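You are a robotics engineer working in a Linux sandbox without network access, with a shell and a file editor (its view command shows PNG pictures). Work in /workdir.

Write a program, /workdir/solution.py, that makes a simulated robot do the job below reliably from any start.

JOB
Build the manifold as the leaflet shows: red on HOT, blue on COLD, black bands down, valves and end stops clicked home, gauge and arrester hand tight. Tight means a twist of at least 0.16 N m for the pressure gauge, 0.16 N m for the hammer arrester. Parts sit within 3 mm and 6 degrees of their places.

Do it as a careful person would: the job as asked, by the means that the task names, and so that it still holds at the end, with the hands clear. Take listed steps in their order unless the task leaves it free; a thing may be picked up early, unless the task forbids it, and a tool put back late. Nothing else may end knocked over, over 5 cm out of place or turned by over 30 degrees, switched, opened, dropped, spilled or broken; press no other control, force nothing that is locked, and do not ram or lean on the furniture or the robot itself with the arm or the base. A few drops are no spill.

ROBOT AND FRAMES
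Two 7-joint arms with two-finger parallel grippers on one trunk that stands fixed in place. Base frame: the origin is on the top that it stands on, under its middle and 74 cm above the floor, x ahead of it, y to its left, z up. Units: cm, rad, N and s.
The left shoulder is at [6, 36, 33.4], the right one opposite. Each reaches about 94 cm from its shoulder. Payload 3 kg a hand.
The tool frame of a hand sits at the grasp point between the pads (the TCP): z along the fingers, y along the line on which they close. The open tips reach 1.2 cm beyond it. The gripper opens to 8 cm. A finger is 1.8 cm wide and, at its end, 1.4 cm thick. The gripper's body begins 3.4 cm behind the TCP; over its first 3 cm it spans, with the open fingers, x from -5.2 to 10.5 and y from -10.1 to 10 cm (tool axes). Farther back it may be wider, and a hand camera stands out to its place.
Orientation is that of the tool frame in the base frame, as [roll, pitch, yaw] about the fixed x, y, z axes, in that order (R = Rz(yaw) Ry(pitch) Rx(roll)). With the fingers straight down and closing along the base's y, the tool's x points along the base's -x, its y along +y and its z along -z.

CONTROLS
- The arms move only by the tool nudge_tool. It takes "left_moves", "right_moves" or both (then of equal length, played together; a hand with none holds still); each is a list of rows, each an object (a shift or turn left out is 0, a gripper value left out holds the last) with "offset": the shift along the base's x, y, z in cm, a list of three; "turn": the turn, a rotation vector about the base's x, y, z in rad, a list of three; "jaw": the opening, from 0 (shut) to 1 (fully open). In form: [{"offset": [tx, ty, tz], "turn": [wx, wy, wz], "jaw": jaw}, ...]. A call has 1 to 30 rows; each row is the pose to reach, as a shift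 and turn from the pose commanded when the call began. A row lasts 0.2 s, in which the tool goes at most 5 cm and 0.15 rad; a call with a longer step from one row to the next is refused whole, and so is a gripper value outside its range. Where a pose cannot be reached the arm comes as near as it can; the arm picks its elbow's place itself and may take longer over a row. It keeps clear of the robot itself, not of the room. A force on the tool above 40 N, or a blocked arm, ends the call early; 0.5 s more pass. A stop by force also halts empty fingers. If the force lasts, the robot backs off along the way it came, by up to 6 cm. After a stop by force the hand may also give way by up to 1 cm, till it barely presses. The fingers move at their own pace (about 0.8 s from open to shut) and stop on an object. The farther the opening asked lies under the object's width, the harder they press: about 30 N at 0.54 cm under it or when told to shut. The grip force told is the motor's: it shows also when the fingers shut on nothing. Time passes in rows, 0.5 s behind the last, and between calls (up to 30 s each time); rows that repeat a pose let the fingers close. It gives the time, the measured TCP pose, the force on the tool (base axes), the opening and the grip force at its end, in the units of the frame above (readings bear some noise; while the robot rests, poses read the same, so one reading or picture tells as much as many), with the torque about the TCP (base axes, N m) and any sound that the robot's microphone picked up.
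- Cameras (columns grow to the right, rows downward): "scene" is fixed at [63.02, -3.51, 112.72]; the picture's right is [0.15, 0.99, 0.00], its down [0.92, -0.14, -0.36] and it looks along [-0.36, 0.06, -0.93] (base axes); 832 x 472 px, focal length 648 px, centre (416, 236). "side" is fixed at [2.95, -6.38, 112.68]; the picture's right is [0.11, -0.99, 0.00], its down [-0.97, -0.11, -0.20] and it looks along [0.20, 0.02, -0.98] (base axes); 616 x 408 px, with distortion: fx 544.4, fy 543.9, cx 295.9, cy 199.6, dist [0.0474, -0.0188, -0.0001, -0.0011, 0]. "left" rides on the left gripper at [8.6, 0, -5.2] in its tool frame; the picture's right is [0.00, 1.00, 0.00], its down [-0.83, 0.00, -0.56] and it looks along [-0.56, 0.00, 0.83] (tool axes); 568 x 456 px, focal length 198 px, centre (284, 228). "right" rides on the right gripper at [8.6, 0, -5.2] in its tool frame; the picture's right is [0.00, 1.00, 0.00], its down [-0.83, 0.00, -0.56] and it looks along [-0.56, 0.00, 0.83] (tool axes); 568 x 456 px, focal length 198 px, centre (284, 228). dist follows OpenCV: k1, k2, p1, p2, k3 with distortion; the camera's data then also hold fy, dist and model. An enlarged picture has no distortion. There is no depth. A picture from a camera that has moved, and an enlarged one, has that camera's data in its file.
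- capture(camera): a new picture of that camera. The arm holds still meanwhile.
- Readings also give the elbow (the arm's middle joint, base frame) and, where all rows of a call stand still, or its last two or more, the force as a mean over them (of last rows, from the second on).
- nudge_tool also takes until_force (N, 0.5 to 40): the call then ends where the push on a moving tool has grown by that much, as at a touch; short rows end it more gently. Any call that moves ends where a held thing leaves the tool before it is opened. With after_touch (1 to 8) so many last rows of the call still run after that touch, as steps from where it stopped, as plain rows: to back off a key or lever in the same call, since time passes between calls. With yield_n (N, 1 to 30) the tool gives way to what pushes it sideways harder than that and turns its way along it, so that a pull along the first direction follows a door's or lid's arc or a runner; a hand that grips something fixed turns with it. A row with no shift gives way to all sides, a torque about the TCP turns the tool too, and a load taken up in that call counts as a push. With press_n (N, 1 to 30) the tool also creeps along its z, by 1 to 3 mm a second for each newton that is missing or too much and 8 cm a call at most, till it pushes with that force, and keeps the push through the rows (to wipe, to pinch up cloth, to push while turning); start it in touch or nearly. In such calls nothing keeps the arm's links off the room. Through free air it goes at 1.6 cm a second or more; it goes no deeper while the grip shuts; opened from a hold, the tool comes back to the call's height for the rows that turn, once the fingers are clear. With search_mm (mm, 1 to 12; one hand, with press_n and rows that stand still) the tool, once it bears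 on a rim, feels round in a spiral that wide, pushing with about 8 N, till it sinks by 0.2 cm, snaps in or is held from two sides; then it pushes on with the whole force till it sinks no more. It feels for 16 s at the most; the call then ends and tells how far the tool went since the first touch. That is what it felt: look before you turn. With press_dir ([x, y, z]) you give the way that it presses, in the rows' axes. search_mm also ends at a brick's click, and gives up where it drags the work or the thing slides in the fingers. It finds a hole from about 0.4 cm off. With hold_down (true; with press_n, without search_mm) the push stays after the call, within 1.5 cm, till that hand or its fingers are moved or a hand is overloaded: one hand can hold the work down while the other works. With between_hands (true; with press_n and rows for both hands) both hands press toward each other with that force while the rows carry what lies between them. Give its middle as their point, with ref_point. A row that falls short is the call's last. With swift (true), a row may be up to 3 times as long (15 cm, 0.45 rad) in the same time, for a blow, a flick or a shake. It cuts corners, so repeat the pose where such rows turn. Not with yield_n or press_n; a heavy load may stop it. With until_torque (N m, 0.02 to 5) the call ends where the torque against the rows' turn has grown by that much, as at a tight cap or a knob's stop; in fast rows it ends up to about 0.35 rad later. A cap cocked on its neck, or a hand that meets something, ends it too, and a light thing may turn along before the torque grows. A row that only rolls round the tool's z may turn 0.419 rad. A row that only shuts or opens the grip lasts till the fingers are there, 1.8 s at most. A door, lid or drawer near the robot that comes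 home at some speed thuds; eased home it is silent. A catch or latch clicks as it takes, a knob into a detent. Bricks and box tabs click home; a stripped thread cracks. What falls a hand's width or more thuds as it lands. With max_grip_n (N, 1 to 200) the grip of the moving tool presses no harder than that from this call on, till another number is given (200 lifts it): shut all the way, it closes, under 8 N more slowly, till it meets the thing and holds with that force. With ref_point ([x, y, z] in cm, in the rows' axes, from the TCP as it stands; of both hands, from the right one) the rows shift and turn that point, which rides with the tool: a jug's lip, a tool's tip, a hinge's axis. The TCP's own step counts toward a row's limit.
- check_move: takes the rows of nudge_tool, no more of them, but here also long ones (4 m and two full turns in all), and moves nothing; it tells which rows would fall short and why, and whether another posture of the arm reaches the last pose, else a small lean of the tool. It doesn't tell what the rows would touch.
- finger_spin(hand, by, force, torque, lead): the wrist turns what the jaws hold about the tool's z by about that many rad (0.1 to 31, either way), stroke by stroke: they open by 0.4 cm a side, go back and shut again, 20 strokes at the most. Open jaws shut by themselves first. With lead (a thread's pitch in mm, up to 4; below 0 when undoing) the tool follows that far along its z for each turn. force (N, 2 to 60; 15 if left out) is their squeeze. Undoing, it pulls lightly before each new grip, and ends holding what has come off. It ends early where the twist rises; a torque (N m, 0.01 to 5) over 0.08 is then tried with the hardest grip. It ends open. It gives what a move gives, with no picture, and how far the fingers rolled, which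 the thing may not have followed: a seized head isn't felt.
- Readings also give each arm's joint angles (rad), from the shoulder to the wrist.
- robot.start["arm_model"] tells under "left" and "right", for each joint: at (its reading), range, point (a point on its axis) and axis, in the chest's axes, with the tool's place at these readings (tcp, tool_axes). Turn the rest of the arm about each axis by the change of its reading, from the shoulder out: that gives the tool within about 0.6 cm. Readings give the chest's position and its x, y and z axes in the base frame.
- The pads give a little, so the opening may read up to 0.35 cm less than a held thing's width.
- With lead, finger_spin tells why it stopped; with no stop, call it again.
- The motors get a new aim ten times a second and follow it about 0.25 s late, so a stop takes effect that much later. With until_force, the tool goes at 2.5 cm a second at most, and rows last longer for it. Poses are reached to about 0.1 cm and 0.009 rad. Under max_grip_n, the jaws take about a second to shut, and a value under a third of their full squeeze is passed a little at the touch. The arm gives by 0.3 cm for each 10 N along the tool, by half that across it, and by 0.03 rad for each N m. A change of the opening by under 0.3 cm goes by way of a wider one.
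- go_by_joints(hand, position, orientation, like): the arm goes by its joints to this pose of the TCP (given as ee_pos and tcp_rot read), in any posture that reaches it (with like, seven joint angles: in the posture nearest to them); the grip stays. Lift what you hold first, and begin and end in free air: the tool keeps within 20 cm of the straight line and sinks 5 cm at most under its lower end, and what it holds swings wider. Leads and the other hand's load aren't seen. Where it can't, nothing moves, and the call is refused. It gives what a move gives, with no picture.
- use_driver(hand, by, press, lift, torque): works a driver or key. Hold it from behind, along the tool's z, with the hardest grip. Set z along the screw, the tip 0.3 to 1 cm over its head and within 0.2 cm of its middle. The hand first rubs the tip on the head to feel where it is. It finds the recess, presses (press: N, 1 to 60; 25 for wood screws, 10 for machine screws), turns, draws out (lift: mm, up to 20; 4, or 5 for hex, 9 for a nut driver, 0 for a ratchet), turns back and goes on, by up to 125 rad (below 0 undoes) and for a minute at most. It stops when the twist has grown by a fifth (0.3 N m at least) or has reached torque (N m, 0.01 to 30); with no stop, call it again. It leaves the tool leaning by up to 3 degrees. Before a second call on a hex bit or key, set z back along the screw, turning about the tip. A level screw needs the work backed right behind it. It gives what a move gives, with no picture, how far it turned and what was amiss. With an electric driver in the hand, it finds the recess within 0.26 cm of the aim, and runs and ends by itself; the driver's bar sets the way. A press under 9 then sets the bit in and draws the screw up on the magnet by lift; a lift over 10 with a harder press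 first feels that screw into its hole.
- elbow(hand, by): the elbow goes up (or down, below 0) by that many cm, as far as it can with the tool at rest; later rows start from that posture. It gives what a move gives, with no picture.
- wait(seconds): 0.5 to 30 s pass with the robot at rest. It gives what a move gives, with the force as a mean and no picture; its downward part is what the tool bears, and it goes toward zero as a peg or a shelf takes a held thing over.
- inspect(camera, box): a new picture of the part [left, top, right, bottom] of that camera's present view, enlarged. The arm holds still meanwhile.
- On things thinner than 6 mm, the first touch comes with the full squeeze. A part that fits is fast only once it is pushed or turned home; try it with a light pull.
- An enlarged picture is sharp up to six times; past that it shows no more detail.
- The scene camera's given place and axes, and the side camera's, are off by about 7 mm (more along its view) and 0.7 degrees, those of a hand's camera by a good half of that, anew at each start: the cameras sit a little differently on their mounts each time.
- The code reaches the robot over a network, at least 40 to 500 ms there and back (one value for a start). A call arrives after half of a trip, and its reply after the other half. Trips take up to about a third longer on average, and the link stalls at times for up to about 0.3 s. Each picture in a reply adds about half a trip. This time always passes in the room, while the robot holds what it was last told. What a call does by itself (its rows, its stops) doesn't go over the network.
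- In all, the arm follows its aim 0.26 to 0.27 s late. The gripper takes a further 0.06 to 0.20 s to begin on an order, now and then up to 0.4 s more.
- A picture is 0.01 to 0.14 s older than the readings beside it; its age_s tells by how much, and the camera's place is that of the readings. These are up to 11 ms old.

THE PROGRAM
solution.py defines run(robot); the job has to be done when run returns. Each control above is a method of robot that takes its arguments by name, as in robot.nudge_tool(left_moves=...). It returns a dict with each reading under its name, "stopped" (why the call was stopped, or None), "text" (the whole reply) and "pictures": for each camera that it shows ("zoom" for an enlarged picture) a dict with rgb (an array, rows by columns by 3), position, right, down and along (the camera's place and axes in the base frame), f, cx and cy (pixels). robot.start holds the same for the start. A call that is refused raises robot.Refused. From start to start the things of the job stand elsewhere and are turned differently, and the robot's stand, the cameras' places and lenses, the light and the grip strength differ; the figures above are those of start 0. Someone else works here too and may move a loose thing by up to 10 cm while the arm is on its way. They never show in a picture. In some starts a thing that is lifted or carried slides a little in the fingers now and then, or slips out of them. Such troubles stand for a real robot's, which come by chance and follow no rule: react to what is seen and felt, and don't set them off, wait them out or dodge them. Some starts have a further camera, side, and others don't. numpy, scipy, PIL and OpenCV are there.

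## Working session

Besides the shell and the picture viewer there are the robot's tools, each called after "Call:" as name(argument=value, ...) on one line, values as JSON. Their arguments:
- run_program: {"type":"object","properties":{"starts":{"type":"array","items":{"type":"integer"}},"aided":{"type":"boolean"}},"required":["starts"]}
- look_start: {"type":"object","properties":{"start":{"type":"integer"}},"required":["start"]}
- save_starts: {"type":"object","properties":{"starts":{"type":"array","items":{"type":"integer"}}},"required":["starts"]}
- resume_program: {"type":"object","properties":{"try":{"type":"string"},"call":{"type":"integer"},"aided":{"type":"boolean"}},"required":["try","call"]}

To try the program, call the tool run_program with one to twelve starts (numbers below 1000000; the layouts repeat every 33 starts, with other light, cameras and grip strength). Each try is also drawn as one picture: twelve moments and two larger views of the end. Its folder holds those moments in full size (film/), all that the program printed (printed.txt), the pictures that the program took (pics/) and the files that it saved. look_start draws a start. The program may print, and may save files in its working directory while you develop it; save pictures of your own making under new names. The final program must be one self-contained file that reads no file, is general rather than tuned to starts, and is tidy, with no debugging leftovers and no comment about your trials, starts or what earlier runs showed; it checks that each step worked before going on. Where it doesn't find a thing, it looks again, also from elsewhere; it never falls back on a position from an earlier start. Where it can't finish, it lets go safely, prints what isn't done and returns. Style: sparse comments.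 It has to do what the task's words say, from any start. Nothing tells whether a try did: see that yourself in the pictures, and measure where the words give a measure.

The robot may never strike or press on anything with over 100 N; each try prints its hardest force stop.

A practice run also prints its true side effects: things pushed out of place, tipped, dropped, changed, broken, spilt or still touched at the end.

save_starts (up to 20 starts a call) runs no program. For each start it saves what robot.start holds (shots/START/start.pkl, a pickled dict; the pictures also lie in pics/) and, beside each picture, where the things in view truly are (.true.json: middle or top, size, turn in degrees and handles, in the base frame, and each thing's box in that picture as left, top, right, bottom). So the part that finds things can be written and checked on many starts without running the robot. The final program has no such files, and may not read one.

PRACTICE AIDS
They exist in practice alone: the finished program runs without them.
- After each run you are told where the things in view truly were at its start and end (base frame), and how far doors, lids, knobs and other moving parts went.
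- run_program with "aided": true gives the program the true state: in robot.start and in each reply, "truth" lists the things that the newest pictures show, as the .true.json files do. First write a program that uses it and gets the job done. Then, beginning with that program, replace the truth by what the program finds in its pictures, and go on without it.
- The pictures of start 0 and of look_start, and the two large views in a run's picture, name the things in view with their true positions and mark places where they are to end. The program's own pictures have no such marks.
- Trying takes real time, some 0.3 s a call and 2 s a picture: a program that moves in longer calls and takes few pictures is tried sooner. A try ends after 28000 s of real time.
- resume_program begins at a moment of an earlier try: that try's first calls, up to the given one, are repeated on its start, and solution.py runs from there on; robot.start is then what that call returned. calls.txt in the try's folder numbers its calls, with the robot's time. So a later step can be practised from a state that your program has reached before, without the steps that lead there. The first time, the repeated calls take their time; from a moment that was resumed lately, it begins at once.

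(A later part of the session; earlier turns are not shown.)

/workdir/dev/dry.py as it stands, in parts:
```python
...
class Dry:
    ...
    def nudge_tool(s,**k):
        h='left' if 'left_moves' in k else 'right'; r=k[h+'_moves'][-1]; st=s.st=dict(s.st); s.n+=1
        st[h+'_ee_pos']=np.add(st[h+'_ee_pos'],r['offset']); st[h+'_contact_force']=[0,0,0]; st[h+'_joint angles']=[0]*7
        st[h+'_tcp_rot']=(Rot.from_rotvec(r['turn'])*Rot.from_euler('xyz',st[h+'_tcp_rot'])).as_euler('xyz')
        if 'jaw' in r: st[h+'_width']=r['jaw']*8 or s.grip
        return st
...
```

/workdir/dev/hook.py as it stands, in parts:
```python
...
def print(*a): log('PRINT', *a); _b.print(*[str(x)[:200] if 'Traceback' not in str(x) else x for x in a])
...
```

```bash
cd /workdir; cat src/f_plan.py
```

```text
# ---------------------------------------------------------------- choosing grasps


@dataclass(frozen=True)
class Grip:
    """How a shape is held: the tool's height on it, the stretch fit for the pads, its width there,
    the tilt that it rights itself from, and the height of a shoulder that the pads must stay over."""
    height: float
    stretch: tuple
    width: float
    tilt: float = 0.0
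    shoulder: float = -9.0


GRIPS = {GAUGE: Grip(4.3, (3.1, 5.3), 4.95), ARRESTER: Grip(7.5, (2.6, 9.2), 2.75), VALVE: Grip(5.4, (4.2, 5.75), 2.36, 0.08, 4.15),
         RISER: Grip(5.9, (0.1, 7.7), 1.25), STOP: Grip(1.45, (0.3, 2.3), 2.25, 0.33, 0.25)}
FLATS = Grip(4.75, (2.2, 4.1), 2.6)  # a valve by its hexagon, to turn it in its seat
YAWS, LEANS = np.arange(72) * np.pi / 36, np.arange(-7, 8) * 0.15
DIRECT, STAND_UP, SHIFT = range(3)
SPARE, FIRM = 1.3, 0.5


@dataclass(eq=False)
class Grasp:
    cost: float
    arm: Arm
    part: Part
    p: np.ndarray
    R: np.ndarray
    opening: float
    scope: float = 1.0


def sweep_costs(arm, bench, p, R, widths):
    """Infinite where the hand cannot go in along its fingers to these poses, and dearer where it is a close thing."""
    cost, points = arm.strain(p, R), hand_points(*widths)
    for back in (0, 0.7, 1.5, 3, 5, STANDOFF, 12):
        free = np.isfinite(cost)
        there = (p - back * R[:, :, 2])[free], R[free]
        cost[free] += np.where(np.minimum(bench.room(points, *there), arm.wrist_room(bench, *there)) > 0.12, 0, np.inf)
    free = np.isfinite(cost)
    margin = np.min([arm.margin(points, p[free] - back * R[free, :, 2], R[free]) for back in np.arange(6) * 0.4], 0)
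    cost[free] += 1.5 * ramp(-bench.room(points, p[free], R[free], wide=True), -0.6, 1.0) + margin_costs(margin)
    return cost


def margin_costs(margin):
    return np.where(margin > -0.25, 15 * ramp(-margin, -0.15, 0.1), np.inf)


def viewpoints(arm, target, bench, eyes, count):
    """Tool poses that look down on the target, each from as new a side as can be; eyes gathers the camera's places."""
    x, y, z, yaw, lean = every(np.arange(-16, 17, 4), np.arange(-16, 17, 4), max(target[2], 12) + np.array([12, 16]), YAWS[::4], [0, 0.45])
    p, R = target * [1, 1, 0] + np.stack([x, y, z], -1), tool(yaw, lean)
    eye = p + R @ LENS_PLACE
    sight = np.einsum("ni,nij->nj", unit(target - eye), R @ LENS_AXES)
    cost = 4 * arm.strain(p, R) + 9 * ramp(-p[:, 0], -20, -10) + 8 * np.hypot(sight[:, 0], sight[:, 1] + 0.3) + 0.1 * np.linalg.norm(target - eye, axis=1)
    points, order = hand_points(8.0)[::3], np.argsort(cost)[:500]
    p, R, eye, cost = p[order], R[order], eye[order], cost[order]
    cost[(np.minimum(bench.room(points, p, R, wide=True), arm.margin(points, p, R)) < 2) | (arm.wrist_room(bench, p, R) < 2)] = np.inf
    for _ in range(count):
        crowding = sum(np.exp(-((eye - other) ** 2).sum(1) / 200) for other in eyes)
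        k = np.argmin(cost + 5 * crowding + 0.15 * np.linalg.norm(rotvec(R @ arm.R.T), axis=1))
        if np.isfinite(cost[k]):
            eyes.append(eye[k])
            cost += 10 * (np.linalg.norm(eye - eye[k], axis=1) < 6)
            yield p[k], R[k]


def upright_lean(axis):
    """The tool's lean at which a part with this axis (in the tool's frame) stands upright."""
    return np.arctan2(axis[..., 0], -axis[..., 2])


def seat_costs(arm, goal, bench):
    """What it costs to put a part in its place, by the tool's lean and its yaw from the goal's x axis."""
    lean, yaw = every(LEANS, YAWS)
    grip, R = GRIPS[goal.shape], tool(yaw + bearing(goal.R[:, 0]), lean)
    cost = sweep_costs(arm, bench, np.tile(goal.at(grip.height), (len(R), 1)), R, [grip.width + SPARE])
    cost += np.where(lean > 0, 2, 5) * np.abs(lean) + 4 * (goal.shape in THREADED) * (lean != 0)
    return with_leeway(cost.reshape(len(LEANS), -1), goal.shape)


def with_leeway(cost, shape):
    """The cost by yaw, with room to either side, and for a thread room to turn it clockwise."""
    return np.max([np.roll(cost, k, -1) for k in range(-1, 7 if shape in THREADED else 2)], 0)


def pad_contact(grip, foot, axis):
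    """How long a stretch of the part lies between the pads, from its foot and axis in the tool's frame."""
    ends = (np.array([[-0.8, -0.7], [0.8, 1.1]]) - foot[..., None, ::2]) / (axis[..., None, ::2] + 1e-9)
    return np.minimum(ends.max(-2).min(-1), grip.stretch[1]) - np.maximum(ends.min(-2).max(-1), grip.stretch[0])


def hand_choices(arm, part, plain):
    """Yaws and leans of the tool, shifts of the part from the middle of the pads, and heights on it that are worth a try."""
    axis, out = part.R[:, 2], (part.p - arm.shoulder) * [1, 1, 0]
    height = GRIPS[part.shape].height
    if abs(axis[2]) < 0.9:
        leans, height = np.arange(-12, 22) / 20, height + 0.3 * (part.shape is STOP)
        if plain:
            shifts, height = ([0.7, 1.0], [height, height + 1.4]) if part.shape is RISER else ([0, 0.35], height)
            return every(bearing(axis) + [0, np.pi], leans, [0, -0.3, -0.6], 0, shifts, height)
        heights = height - np.array([0, -1.4, 1.5, 3, 4]) if part.shape in (RISER, ARRESTER) else height
        return every(bearing(axis) + np.add.outer([0, np.pi], [0, -0.2, 0.2]), leans, np.arange(-3, 3) / 4, [0, -0.6, 0.6, -1.2, 1.2, -2.2, 2.2],
                     [0, 0.35, 0.7, 1.0], heights)
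    if axis[2] < 0:
        height = 3.9 if part.shape is GAUGE else 0.8
    if plain:
        return every(YAWS, LEANS[4:], 0, 0, [0, 0.35], height)
    if np.linalg.norm(out) < 14:
        return every(bearing(out) + np.arange(-7, 8) / 8, np.arange(17, 27) / 25, np.arange(-5, 4) / 6,
                     [0, -1.2, 1.2, -2, 2, -2.5, 2.5], np.arange(9) / 6, height)
    return every(YAWS, LEANS[4:], [0, -0.5, 0.5], [0, -1.2, 1.2, -2.2, 2.2], [0, 0.35, 0.7], height)


def grasps(arm, part, bench, seating, plain=True, worst=SHIFT):
    """The arm's grasps of a part, roughly the cheapest first."""
    grip, axis = GRIPS[part.shape], part.R[:, 2]
    if not np.isfinite(arm.strain(part.p + UP * 10, tool(YAWS[::6]))).any() and arm.side * part.p[1] < 0:
        return
    yaw, lean, x, y, z, height = hand_choices(arm, part, plain)
    R, centre = tool(yaw, lean), np.stack([x, y, z], -1)
    held_axis = axis @ R
    if axis[2] > -0.9:
        height = np.maximum(height, grip.shoulder + 1.2 * np.abs(held_axis[:, 2]) + 0.9 * np.abs(held_axis[:, 0]))
    height = height[:, None]
    p = part.p + axis * height - np.einsum("nij,nj->ni", R, centre)
    opening = np.minimum(grip.width + SPARE + 2 * np.abs(y), 8)
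    contact = pad_contact(grip, centre - held_axis * height, held_axis)
    low, high, r = part.shape.stack[:, :3].T
    rear = (z[:, None] + held_axis[:, 2:] * (np.r_[low, high] - height) - np.sqrt(1.0001 - held_axis[:, 2:] ** 2) * np.r_[r, r]).min(1)

    upright = upright_lean(held_axis)
    row = np.rint((upright + 0.045 * np.sign(upright) - LEANS[0]) / 0.15).astype(int)
    handle = bearing(np.einsum("nij,nj->ni", tool(0 * yaw, upright), part.R[:, 0] @ R))
    padded = np.pad(seating, ((1, 1), (0, 0)), constant_values=np.inf)
    row, column = (row + 1).clip(0, len(padded) - 1), np.rint(-handle / YAWS[1]).astype(int) % len(YAWS)
    seat_cost = padded[row, column] if part.shape is VALVE else padded.min(1)[row]

    standing = upright - np.clip(upright, -grip.tilt, grip.tilt)
    corners = np.array([[0.9, 1.2], [-0.9, 1.2], [10.8, -3.4], [-5.3, -4.45]])
    depth = (np.cos(standing)[:, None] * corners[:, 1] - np.sin(standing)[:, None] * corners[:, 0]).max(1)
    stands = (np.abs(standing) < 1.0) & ((p - part.p) @ axis > depth + 0.2)
    kind = np.where(np.isfinite(seat_cost) & (contact > FIRM + 0.25), DIRECT, np.where(stands, STAND_UP, SHIFT))
    cost = np.where(kind == DIRECT, seat_cost, 8 * kind + 2 * np.abs(standing)) + np.abs(lean)
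    cost += 3 * np.abs(y) + np.abs(x) + 1.5 * z + 4 * ramp(-contact, -1.4, -0.3) + 15 * np.abs(held_axis[:, 1])

    order = np.flatnonzero((kind <= worst) & (contact > 0.35) & (rear > -3.2) & (opening - 2 * np.abs(y) > grip.width + 0.7) & np.isfinite(arm.strain(p, R)))
    corners = np.concatenate(hand_boxes(grip.width))
    order = order[bench.room(corners, p[order], R[order]) > 0.12]
    least = cost[order] + arm.strain(p[order], R[order]) + margin_costs(arm.margin(corners, p[order], R[order]))
    order, least, ready = order[np.argsort(least)][:np.isfinite(least).sum()], np.r_[np.sort(least), np.full(300, np.inf)], []
    for start in range(0, len(order), 300):
        batch = order[start:start + 300]
        for wide in np.unique(opening[batch]):
            some = batch[opening[batch] == wide]
            cost[some] += sweep_costs(arm, bench, p[some], R[some], np.arange(wide, grip.width - 0.1, -SPARE))
        ready = sorted([*ready, *batch[np.isfinite(cost[batch])]], key=lambda k: -cost[k])
        while ready and cost[ready[-1]] < least[start + 300] + 1.5:
            k = ready.pop()
            yield Grasp(cost[k], arm, part, p[k], R[k], opening[k])


def resting_places(arm, bench, board):
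    """Tool poses that set the held part down in the open, upright if it can be, and how the part then rests."""
    held, grip = arm.held, GRIPS[arm.held.shape]
    openness = sum(ndi.distance_transform_edt(np.isclose(bench.bare, level), bench.CELL) for level in (0, MAT_TOP))
    to_things = ndi.distance_transform_edt(bench.bare < 2, bench.CELL)
    spots = board.at(plane(TABLE[0] + [4, 8, 0], TABLE[-1] - 3, 2.0, 0.0).reshape(-1, 3))
    spots = spots[(np.linalg.norm((spots - arm.shoulder)[:, :2], axis=1) > 17) & (bench.height(openness, spots) > held.shape.radius + 0.8)]
    spots[:, 2] = bench.height(bench.bare, spots)
    standing = upright_lean(held.R[:, 2])
    for goal in (0.0, np.copysign(np.pi / 2, standing)):
        slack = max(grip.tilt, 0.3 * bool(goal))
        leans = np.unique([standing - goal - np.clip(standing - goal, -s, s) for s in np.linspace(0, slack, 4)])
        leans = leans[np.abs(leans) < 1.1]
        if not len(leans):
            continue
        k, yaw, lean = every(np.arange(len(spots)), YAWS[::3], leans)
        R, octant = tool(yaw, lean) @ swing(held.R[:, 2], unit(held.R[:, 2] * [1, 0, 1])), yaw // (np.pi / 4)
        p = spots[k] - R @ (held.middle if goal else held.p)
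        p[:, 2] = spots[k, 2] - (R[:len(leans), 2] @ np.concatenate(held.hulls()).T).min(1)[np.arange(len(k)) % len(leans)]
        covered = spots[k] + np.linspace(-0.5, 0.5, 5)[:, None, None] * heading(yaw) * held.shape.length * bool(goal)
        edge = bench.height(openness, covered).min(0)
        cost = (3 * np.abs(standing - goal - lean) + 0.02 * np.linalg.norm(p - arm.p, axis=1) - spots[k, 2]
                - 0.3 * np.minimum(bench.height(to_things, spots[k]), 10) - 0.3 * np.minimum(edge, 5))
        order = np.flatnonzero((edge > held.shape.radius + 0.8) & np.isfinite(arm.strain(p, R)))
        order = order[bench.room(np.concatenate(hand_boxes(grip.width)), p[order], R[order]) > 0.12]
        order = order[np.argsort(cost[order] + arm.strain(p[order], R[order]))]
        order = order[np.sort(np.unique(8 * k[order] + octant[order], return_index=True)[1])]
        for batch in np.array_split(order, len(order) // 50 + 1):
            cost[batch] += sweep_costs(arm, bench, p[batch], R[batch], [grip.width, grip.width + SPARE])
            batch = batch[np.argsort(cost[batch])]
            for n in batch[np.sort(np.unique(octant[batch], return_index=True)[1])]:
                if np.isfinite(cost[n]):
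                    part = held.carried(p[n], R[n])
                    axis = unit(part.R[:, 2] * [1, 1, 0]) if goal else UP
                    foot = spots[k[n]] + (UP * held.shape.radius - axis * held.shape.length / 2) * bool(goal)
                    yield p[n], R[n], replace(part, p=foot, R=swing(part.R[:, 2], axis) @ part.R)
```

```bash
cd /workdir
cat > solution.py <<'E'
import numpy as np
def run(robot):
    def show(tag, r):
        print(tag, r['clock'], r['left_ee_pos'], r['left_tcp_rot'], 'F', r['left_contact_force'], r.get('left_mean force'), 'M', r['left_moment'], 'w', r['left_width'], r['left_grasp_force'], str(r.get('stopped'))[:70], r.get('heard'))
    show('start', robot.start)
    print(robot.start.get('text', '')[:900])
    for k in range(3): show('wait', robot.wait(seconds=0.5))
    still = [{"offset": [0, 0, 0]}] * 5
    for k in range(2): show('still', robot.nudge_tool(left_moves=still))
    for k in range(3):
        r = robot.nudge_tool(left_moves=still, press_n=3, press_dir=[0, 0, -1]); show('press', r)
    print(r['text'][:900])
    for k in range(4): show('wait', robot.wait(seconds=0.5))
    for k in range(3): show('still', robot.nudge_tool(left_moves=still))
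E
```

```text
(no output)
```

Call:
resume_program(try="048_start332", call=142, aided=true)

```text
start 332: the program ran to its end; ended at 212 s after 15 calls; force stops 8, the hardest at 40 N; side effects: mf gauge is still touched; picture: runs/049_start332/film.png
truly, at the start (base frame, cm): red riser pipe middle [50.0, -34.5, 4.8], turned -90.0 degrees; blue riser pipe middle [50.0, -27.5, 4.8], turned -90.0 degrees; blue riser pipe middle [50.0, -20.5, 4.8], turned -90.0 degrees; red riser pipe middle [42.5, -34.5, 4.8], turned -90.0 degrees; blue riser pipe middle [42.5, -27.5, 4.8], turned -90.0 degrees; red riser pipe middle [42.5, -20.5, 4.8], turned -90.0 degrees; red stop valve middle [27.1, 40.2, 3.9], turned -124.0 degrees; blue stop valve middle [28.5, 32.0, 3.9], turned -90.0 degrees; blue stop valve middle [28.5, 25.0, 3.9], turned -90.0 degrees; red stop valve middle [35.7, 40.7, 3.9], turned -156.0 degrees; blue stop valve middle [36.0, 32.0, 3.9], turned -90.0 degrees; red stop valve middle [36.0, 25.0, 3.9], turned -90.0 degrees; push-fit end stop middle [27.5, -20.5, 2.2], turned -90.0 degrees; push-fit end stop middle [31.6, -27.9, 2.2], turned -84.0 degrees; push-fit end stop middle [24.2, -33.6, 2.2], turned 24.0 degrees; push-fit end stop middle [36.9, -16.9, 2.2], turned 152.0 degrees
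truly, at the end (base frame, cm): red riser pipe middle [50.0, -34.5, 4.8], turned -90.0 degrees; blue riser pipe middle [50.0, -27.5, 4.8], turned -90.0 degrees; blue riser pipe middle [50.0, -20.5, 4.8], turned -90.0 degrees; red riser pipe middle [42.5, -34.5, 4.8], turned -90.0 degrees; blue riser pipe middle [42.5, -27.5, 4.8], turned -90.0 degrees; red riser pipe middle [42.5, -20.5, 4.8], turned -90.0 degrees; red stop valve middle [27.2, 40.2, 3.9], turned -124.0 degrees; blue stop valve middle [28.5, 32.0, 3.9], turned -90.0 degrees; blue stop valve middle [28.5, 25.0, 3.9], turned -90.0 degrees; red stop valve middle [35.7, 40.7, 3.9], turned -156.0 degrees; blue stop valve middle [36.0, 32.0, 3.9], turned -90.0 degrees; red stop valve middle [36.0, 25.0, 3.9], turned -90.0 degrees; push-fit end stop middle [27.5, -20.5, 2.2], turned -90.0 degrees; push-fit end stop middle [31.6, -27.9, 2.2], turned -84.0 degrees; push-fit end stop middle [24.2, -33.6, 2.2], turned 24.0 degrees; push-fit end stop middle [36.9, -16.9, 2.2], turned 152.0 degrees
 F [1.0, 3.7, -4.4] [-5.19, 5.38, 1.9] M [-0.24, 0.82, 0.07] w 4.79 43.4 stopped in row 5 (left hand): the force on the tool passed its limit a None
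clock: 202.6
left_ee_pos: [32.71, 13.02, 11.91]
left_tcp_rot: [-3.141, -0.01, 1.881]
left_contact_force: [1.0, 3.7, -4.4]
left_mean force: [-5.19, 5.38, 1.9]
left_moment: [-0.24, 0.82, 0.07]
left_width: 4.79
left_grasp_force: 43.4
left_joint angles: [-0.262, -0.175, 1.075, 2.859, 0.389, 0.401, -0.817]
left_elbow: [6.22, 28.64, 65.29]
right_ee_pos: [45.12, -49.91, 44.44]
right_tcp_rot: [-3.138, 0.003, -3.14]
right_contact_force: [0.4, 1.2, 0.0]
right_mean force: [-0.06, -0.15, -0.19]
right_moment: [-0.03, 0.04, 0.02]
right_width: 8.01
right_grasp_force: 0.1
right_joint angles: [0.143, -0.506, -0.393, 2.246, -0.192, 1.367, -0.168]
right_elbow: [-2.08, -40.44, 64.67]
left joints allow a turn about the tool's z of: [2.967, -3.491]
chest position: [0.01, 0.01, 33.4]
chest axes: [[1.0, 0.0, 0.0001], [0.0, 1.0, -0.0001], [-0.0001, 0.0001, 1.0]]
stops so far: 1, the hardest at 40 N
stopped in ro
wait 204.3 [32.52, 13.11, 11.79] [-3.133, -0.01, 1.877] F [3.1, 2.6, -3.7] [-19.66, 10.0, 36.52] M [-0.19, 0.81, 0.04] w 4.8 42.9 stopped (left hand): the force on the tool passed its limit at 40 N (t None
wait 206.0 [32.37, 13.26, 11.61] [-3.124, -0.014, 1.871] F [2.3, -1.6, -11.4] [-7.81, 6.92, 6.86] M [0.26, 0.06, -0.01] w 4.8 42.8 stopped (left hand): the force on the tool passed its limit at 40 N (t None
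wait 207.2 [32.28, 13.31, 11.5] [-3.122, -0.019, 1.866] F [2.2, -2.6, -14.2] [-8.12, 7.71, 7.92] M [0.25, 0.02, -0.01] w 4.8 43.0 stopped (left hand): the force on the tool passed its limit at 40 N (t None
wait 208.4 [32.18, 13.39, 11.44] [-3.121, -0.022, 1.864] F [4.0, -1.8, -13.3] [-12.94, 8.33, 16.43] M [0.08, 0.28, 0.03] w 4.8 42.9 stopped (left hand): the force on the tool passed its limit at 40 N (t None
still 209.6 [32.04, 13.47, 11.39] [-3.119, -0.024, 1.859] F [2.8, -1.9, -13.2] [-21.11, 9.32, 37.45] M [0.06, 0.3, 0.0] w 4.8 43.1 stopped in row 1 (left hand): the force on the tool passed its limit a None
still 210.7 [31.95, 13.53, 11.3] [-3.115, -0.028, 1.857] F [3.1, -1.9, -15.7] [-15.93, 8.32, 24.89] M [0.12, 0.33, 0.02] w 4.8 42.9 stopped in row 1 (left hand): the force on the tool passed its limit a None
still 211.9 [31.84, 13.6, 11.23] [-3.114, -0.032, 1.853] F [3.4, -2.0, -14.0] [-15.55, 8.81, 24.11] M [0.12, 0.13, 0.01] w 4.8 42.9 stopped in row 1 (left hand): the force on the tool passed its limit a None
```

```bash
cd /workdir; grep -E "^(start|wait|still|press) " runs/049_start332/printed.txt | cut -c1-200; grep -c "passed its limit" runs/04[5-8]_*/log.txt | grep -v ":0"; grep -h "touch.*7\.[0-9][0-9] F\|touch.*8\.[0-9][0-9] F" runs/04[578]_*/log.txt | awk '{print $4,$6}' | awk -F'[, ]' '$3<8.4 {print $3, $4,$5,$6}' | sort -n | column -c 200 | head -40
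```

```text
start 191.1 [32.72, 12.9, 12.39] [3.14, -0.007, 1.883] F [0.5, -0.5, -0.7] None M [0.0, 0.0, 0.02] w 4.86 43.4 stopped in row 6 (left hand): the force on the tool changed by as much None
wait 192.2 [32.73, 12.9, 12.39] [3.14, -0.007, 1.883] F [0.1, 0.8, -0.4] [0.12, -0.27, -0.9] M [0.04, 0.02, -0.01] w 4.86 43.2 None None
wait 193.3 [32.73, 12.9, 12.39] [3.14, -0.007, 1.883] F [0.0, -0.5, -0.8] [-0.13, -0.17, -0.85] M [0.02, 0.02, -0.03] w 4.86 42.9 None None
wait 194.5 [32.73, 12.9, 12.39] [3.14, -0.007, 1.883] F [-0.5, 0.1, -1.4] [-0.28, -0.03, -0.75] M [0.03, 0.03, 0.01] w 4.86 42.4 None None
still 196.1 [32.73, 12.9, 12.39] [3.14, -0.007, 1.883] F [-0.3, 0.0, -1.0] [0.07, 0.0, -0.7] M [-0.02, -0.01, -0.01] w 4.86 42.8 None None
still 197.8 [32.73, 12.9, 12.39] [3.14, -0.007, 1.883] F [-0.5, 0.0, -0.7] [-0.06, 0.1, -0.59] M [-0.01, 0.01, 0.01] w 4.86 43.1 None None
press 199.5 [32.69, 12.9, 11.97] [-3.14, -0.005, 1.883] F [-6.7, -1.0, 2.8] [-0.5, -0.19, -0.13] M [0.12, -0.6, -0.06] w 4.86 43.5 None None
press 201.1 [32.69, 13.0, 11.96] [-3.136, -0.009, 1.885] F [-1.2, 0.7, -8.4] [-5.62, 1.53, 2.89] M [0.13, 0.14, 0.0] w 4.83 42.6 None None
press 202.6 [32.71, 13.02, 11.91] [-3.141, -0.01, 1.881] F [1.0, 3.7, -4.4] [-5.19, 5.38, 1.9] M [-0.24, 0.82, 0.07] w 4.79 43.4 stopped in row 5 (left hand): the force on the tool passed its limit a 
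wait 204.3 [32.52, 13.11, 11.79] [-3.133, -0.01, 1.877] F [3.1, 2.6, -3.7] [-19.66, 10.0, 36.52] M [-0.19, 0.81, 0.04] w 4.8 42.9 stopped (left hand): the force on the tool passed its limit at 40 N (t
wait 206.0 [32.37, 13.26, 11.61] [-3.124, -0.014, 1.871] F [2.3, -1.6, -11.4] [-7.81, 6.92, 6.86] M [0.26, 0.06, -0.01] w 4.8 42.8 stopped (left hand): the force on the tool passed its limit at 40 N (
wait 207.2 [32.28, 13.31, 11.5] [-3.122, -0.019, 1.866] F [2.2, -2.6, -14.2] [-8.12, 7.71, 7.92] M [0.25, 0.02, -0.01] w 4.8 43.0 stopped (left hand): the force on the tool passed its limit at 40 N (t
wait 208.4 [32.18, 13.39, 11.44] [-3.121, -0.022, 1.864] F [4.0, -1.8, -13.3] [-12.94, 8.33, 16.43] M [0.08, 0.28, 0.03] w 4.8 42.9 stopped (left hand): the force on the tool passed its limit at 40 N 
still 209.6 [32.04, 13.47, 11.39] [-3.119, -0.024, 1.859] F [2.8, -1.9, -13.2] [-21.11, 9.32, 37.45] M [0.06, 0.3, 0.0] w 4.8 43.1 stopped in row 1 (left hand): the force on the tool passed its limit 
still 210.7 [31.95, 13.53, 11.3] [-3.115, -0.028, 1.857] F [3.1, -1.9, -15.7] [-15.93, 8.32, 24.89] M [0.12, 0.33, 0.02] w 4.8 42.9 stopped in row 1 (left hand): the force on the tool passed its limit
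still 211.9 [31.84, 13.6, 11.23] [-3.114, -0.032, 1.853] F [3.4, -2.0, -14.0] [-15.55, 8.81, 24.11] M [0.12, 0.13, 0.01] w 4.8 42.9 stopped in row 1 (left hand): the force on the tool passed its limit
runs/046_start25/log.txt:1
runs/047_start33/log.txt:1
runs/047_start53/log.txt:1
runs/048_start332/log.txt:19
runs/048_start340/log.txt:3bash: column: command not found
```

```bash
cd /workdir; cat > solution.py <<'E'
import numpy as np
def run(robot):
    def show(tag, r):
        print(tag, r['clock'], r['left_ee_pos'], r['left_tcp_rot'], 'F', r['left_contact_force'], r.get('left_mean force'), 'M', r['left_moment'], 'w', r['left_width'], r['left_grasp_force'], str(r.get('stopped'))[:30])
    still = [{"offset": [0, 0, 0]}] * 5
    show('soft', robot.nudge_tool(left_moves=still, max_grip_n=12))
    for k in range(4):
        r = robot.nudge_tool(left_moves=still, press_n=3, press_dir=[0, 0, -1]); show('press', r)
    for k in range(2): show('still', robot.nudge_tool(left_moves=still))
    r = robot.nudge_tool(left_moves=[{"turn": [0, 0, -0.12 * k]} for k in (1, 2, 3, 3, 3)], press_n=3, press_dir=[0, 0, -1]); show('roll', r)
    for k in range(2): show('still', robot.nudge_tool(left_moves=still))
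    for k in range(2): show('pull', robot.nudge_tool(left_moves=[{"offset": [0, 0, 0.17]}] * 3))
    show('back', robot.nudge_tool(left_moves=[{"offset": [0, 0, -0.34]}] * 3))
    show('hard', robot.nudge_tool(left_moves=still, max_grip_n=200))
    for k in range(4):
        r = robot.nudge_tool(left_moves=still, press_n=3, press_dir=[0, 0, -1]); show('press', r)
    show('soft', robot.nudge_tool(left_moves=still, max_grip_n=12))
    for k in range(3): show('still', robot.nudge_tool(left_moves=still))
E
```

```text
(no output)
```

Call:
resume_program(try="048_start332", call=142, aided=true)

```text
start 332: the program ran to its end; ended at 226 s after 22 calls; force stops 2, the hardest at 40 N; side effects: mf gauge is still touched; picture: runs/050_start332/film.png
truly, at the start (base frame, cm): red riser pipe middle [50.0, -34.5, 4.8], turned -90.0 degrees; blue riser pipe middle [50.0, -27.5, 4.8], turned -90.0 degrees; blue riser pipe middle [50.0, -20.5, 4.8], turned -90.0 degrees; red riser pipe middle [42.5, -34.5, 4.8], turned -90.0 degrees; blue riser pipe middle [42.5, -27.5, 4.8], turned -90.0 degrees; red riser pipe middle [42.5, -20.5, 4.8], turned -90.0 degrees; red stop valve middle [27.1, 40.2, 3.9], turned -124.0 degrees; blue stop valve middle [28.5, 32.0, 3.9], turned -90.0 degrees; blue stop valve middle [28.5, 25.0, 3.9], turned -90.0 degrees; red stop valve middle [35.7, 40.7, 3.9], turned -156.0 degrees; blue stop valve middle [36.0, 32.0, 3.9], turned -90.0 degrees; red stop valve middle [36.0, 25.0, 3.9], turned -90.0 degrees; push-fit end stop middle [27.5, -20.5, 2.2], turned -90.0 degrees; push-fit end stop middle [31.6, -27.9, 2.2], turned -84.0 degrees; push-fit end stop middle [24.2, -33.6, 2.2], turned 24.0 degrees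; push-fit end stop middle [36.9, -16.9, 2.2], turned 152.0 degrees
truly, at the end (base frame, cm): red riser pipe middle [50.0, -34.5, 4.8], turned -90.0 degrees; blue riser pipe middle [50.0, -27.5, 4.8], turned -90.0 degrees; blue riser pipe middle [50.0, -20.5, 4.8], turned -90.0 degrees; red riser pipe middle [42.5, -34.5, 4.8], turned -90.0 degrees; blue riser pipe middle [42.5, -27.5, 4.8], turned -90.0 degrees; red riser pipe middle [42.5, -20.5, 4.8], turned -90.0 degrees; red stop valve middle [27.2, 40.2, 3.9], turned -124.0 degrees; blue stop valve middle [28.5, 32.0, 3.9], turned -90.0 degrees; blue stop valve middle [28.5, 25.0, 3.9], turned -90.0 degrees; red stop valve middle [35.7, 40.7, 3.9], turned -156.0 degrees; blue stop valve middle [36.0, 32.0, 3.9], turned -90.0 degrees; red stop valve middle [36.0, 25.0, 3.9], turned -90.0 degrees; push-fit end stop middle [27.5, -20.5, 2.2], turned -90.0 degrees; push-fit end stop middle [31.6, -27.9, 2.2], turned -84.0 degrees; push-fit end stop middle [24.2, -33.6, 2.2], turned 24.0 degrees; push-fit end stop middle [36.9, -16.9, 2.2], turned 152.0 degrees
w 4.89 13.8 None
press 199.4 [32.68, 12.89, 11.98] [3.142, -0.007, 1.883] F [-0.8, 0.7, -1.6] [-0.73, 0.52, 1.67] M [0.04, -0.2, -0.03] w 4.89 13.7 None
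still 201.0 [32.68, 12.89, 11.97] [3.14, -0.007, 1.882] F [-1.6, 0.9, 2.4] [-0.02, 0.38, 0.27] M [0.06, -0.09, -0.07] w 4.88 13.4 None
still 202.7 [32.68, 12.89, 11.97] [3.14, -0.007, 1.882] F [-1.9, 0.5, 2.4] [-0.01, 0.3, 0.15] M [0.02, -0.09, -0.05] w 4.88 13.0 None
roll 204.4 [32.7, 12.9, 11.95] [-3.141, -0.007, 1.522] F [-1.7, 0.7, 4.4] [-0.85, 1.5, 3.58] M [0.03, 0.0, 0.03] w 4.88 13.5 None
still 206.1 [32.7, 12.9, 11.95] [-3.141, -0.007, 1.522] F [-1.4, 1.0, 5.8] [-0.93, 1.38, 4.73] M [0.02, 0.03, 0.06] w 4.88 13.1 None
still 207.7 [32.7, 12.9, 11.95] [-3.141, -0.007, 1.522] F [-0.8, 1.5, 4.2] [-1.35, 1.34, 4.42] M [0.05, 0.0, 0.05] w 4.88 13.6 None
pull 209.0 [32.7, 12.9, 11.95] [3.14, -0.007, 1.524] F [1.5, -0.9, -4.3] [1.32, -0.97, -4.04] M [0.01, 0.05, 0.01] w 4.88 13.4 None
pull 210.2 [32.64, 12.88, 11.96] [-3.141, -0.007, 1.524] F [1.9, -3.3, -11.9] [1.84, -3.36, -11.4] M [0.0, -0.03, 0.07] w 4.84 13.5 None
back 211.5 [32.65, 12.88, 11.95] [-3.141, -0.007, 1.524] F [-4.7, 0.7, 0.8] [-4.36, 0.52, 0.91] M [-0.03, -0.01, 0.0] w 4.84 13.1 None
hard 213.2 [32.65, 12.89, 11.94] [-3.138, -0.007, 1.524] F [1.8, -2.2, -10.4] [-4.48, 0.03, 1.2] M [-0.01, 0.35, 0.02] w 4.83 41.7 None
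press 214.8 [32.67, 12.91, 11.94] [-3.135, -0.009, 1.524] F [-9.8, 2.7, 5.7] [-5.55, 1.42, 2.04] M [0.04, -0.42, -0.03] w 4.8 40.5 None
press 216.5 [32.67, 12.93, 11.94] [-3.135, -0.01, 1.522] F [-12.1, 4.5, 7.4] [-5.85, 2.9, 2.41] M [0.01, -0.83, -0.05] w 4.81 40.5 None
press 218.2 [32.66, 12.96, 11.93] [-3.137, -0.009, 1.524] F [-3.9, 1.3, -6.4] [-6.05, 4.08, 2.12] M [0.14, 0.17, -0.02] w 4.81 40.8 None
press 219.3 [32.61, 12.95, 11.95] [-3.138, -0.012, 1.52] F [-0.4, 3.8, -5.3] [-4.47, 4.92, 0.09] M [-0.19, 0.3, -0.01] w 4.8 40.4 stopped in row 3 (left hand): 
soft 220.5 [32.54, 13.02, 11.82] [-3.14, -0.012, 1.518] F [-0.9, 2.6, -1.1] [-8.92, 7.23, 8.01] M [-0.06, 0.13, 0.03] w 4.81 13.4 stopped in row 1 (left hand): 
still 222.2 [32.54, 13.02, 11.81] [-3.14, -0.014, 1.52] F [2.6, 0.2, -3.3] [-0.45, 1.07, -1.13] M [-0.02, 0.23, 0.03] w 4.81 13.2 None
still 223.9 [32.54, 13.02, 11.81] [-3.136, -0.012, 1.518] F [2.2, -0.9, -3.8] [0.7, -0.23, -2.0] M [-0.02, -0.12, 0.0] w 4.81 12.9 None
still 225.6 [32.54, 13.02, 11.81] [-3.133, -0.012, 1.518] F [-1.4, -0.7, -2.3] [0.67, -0.99, -4.34] M [-0.05, -0.25, -0.05] w 4.81 13.9 None
```

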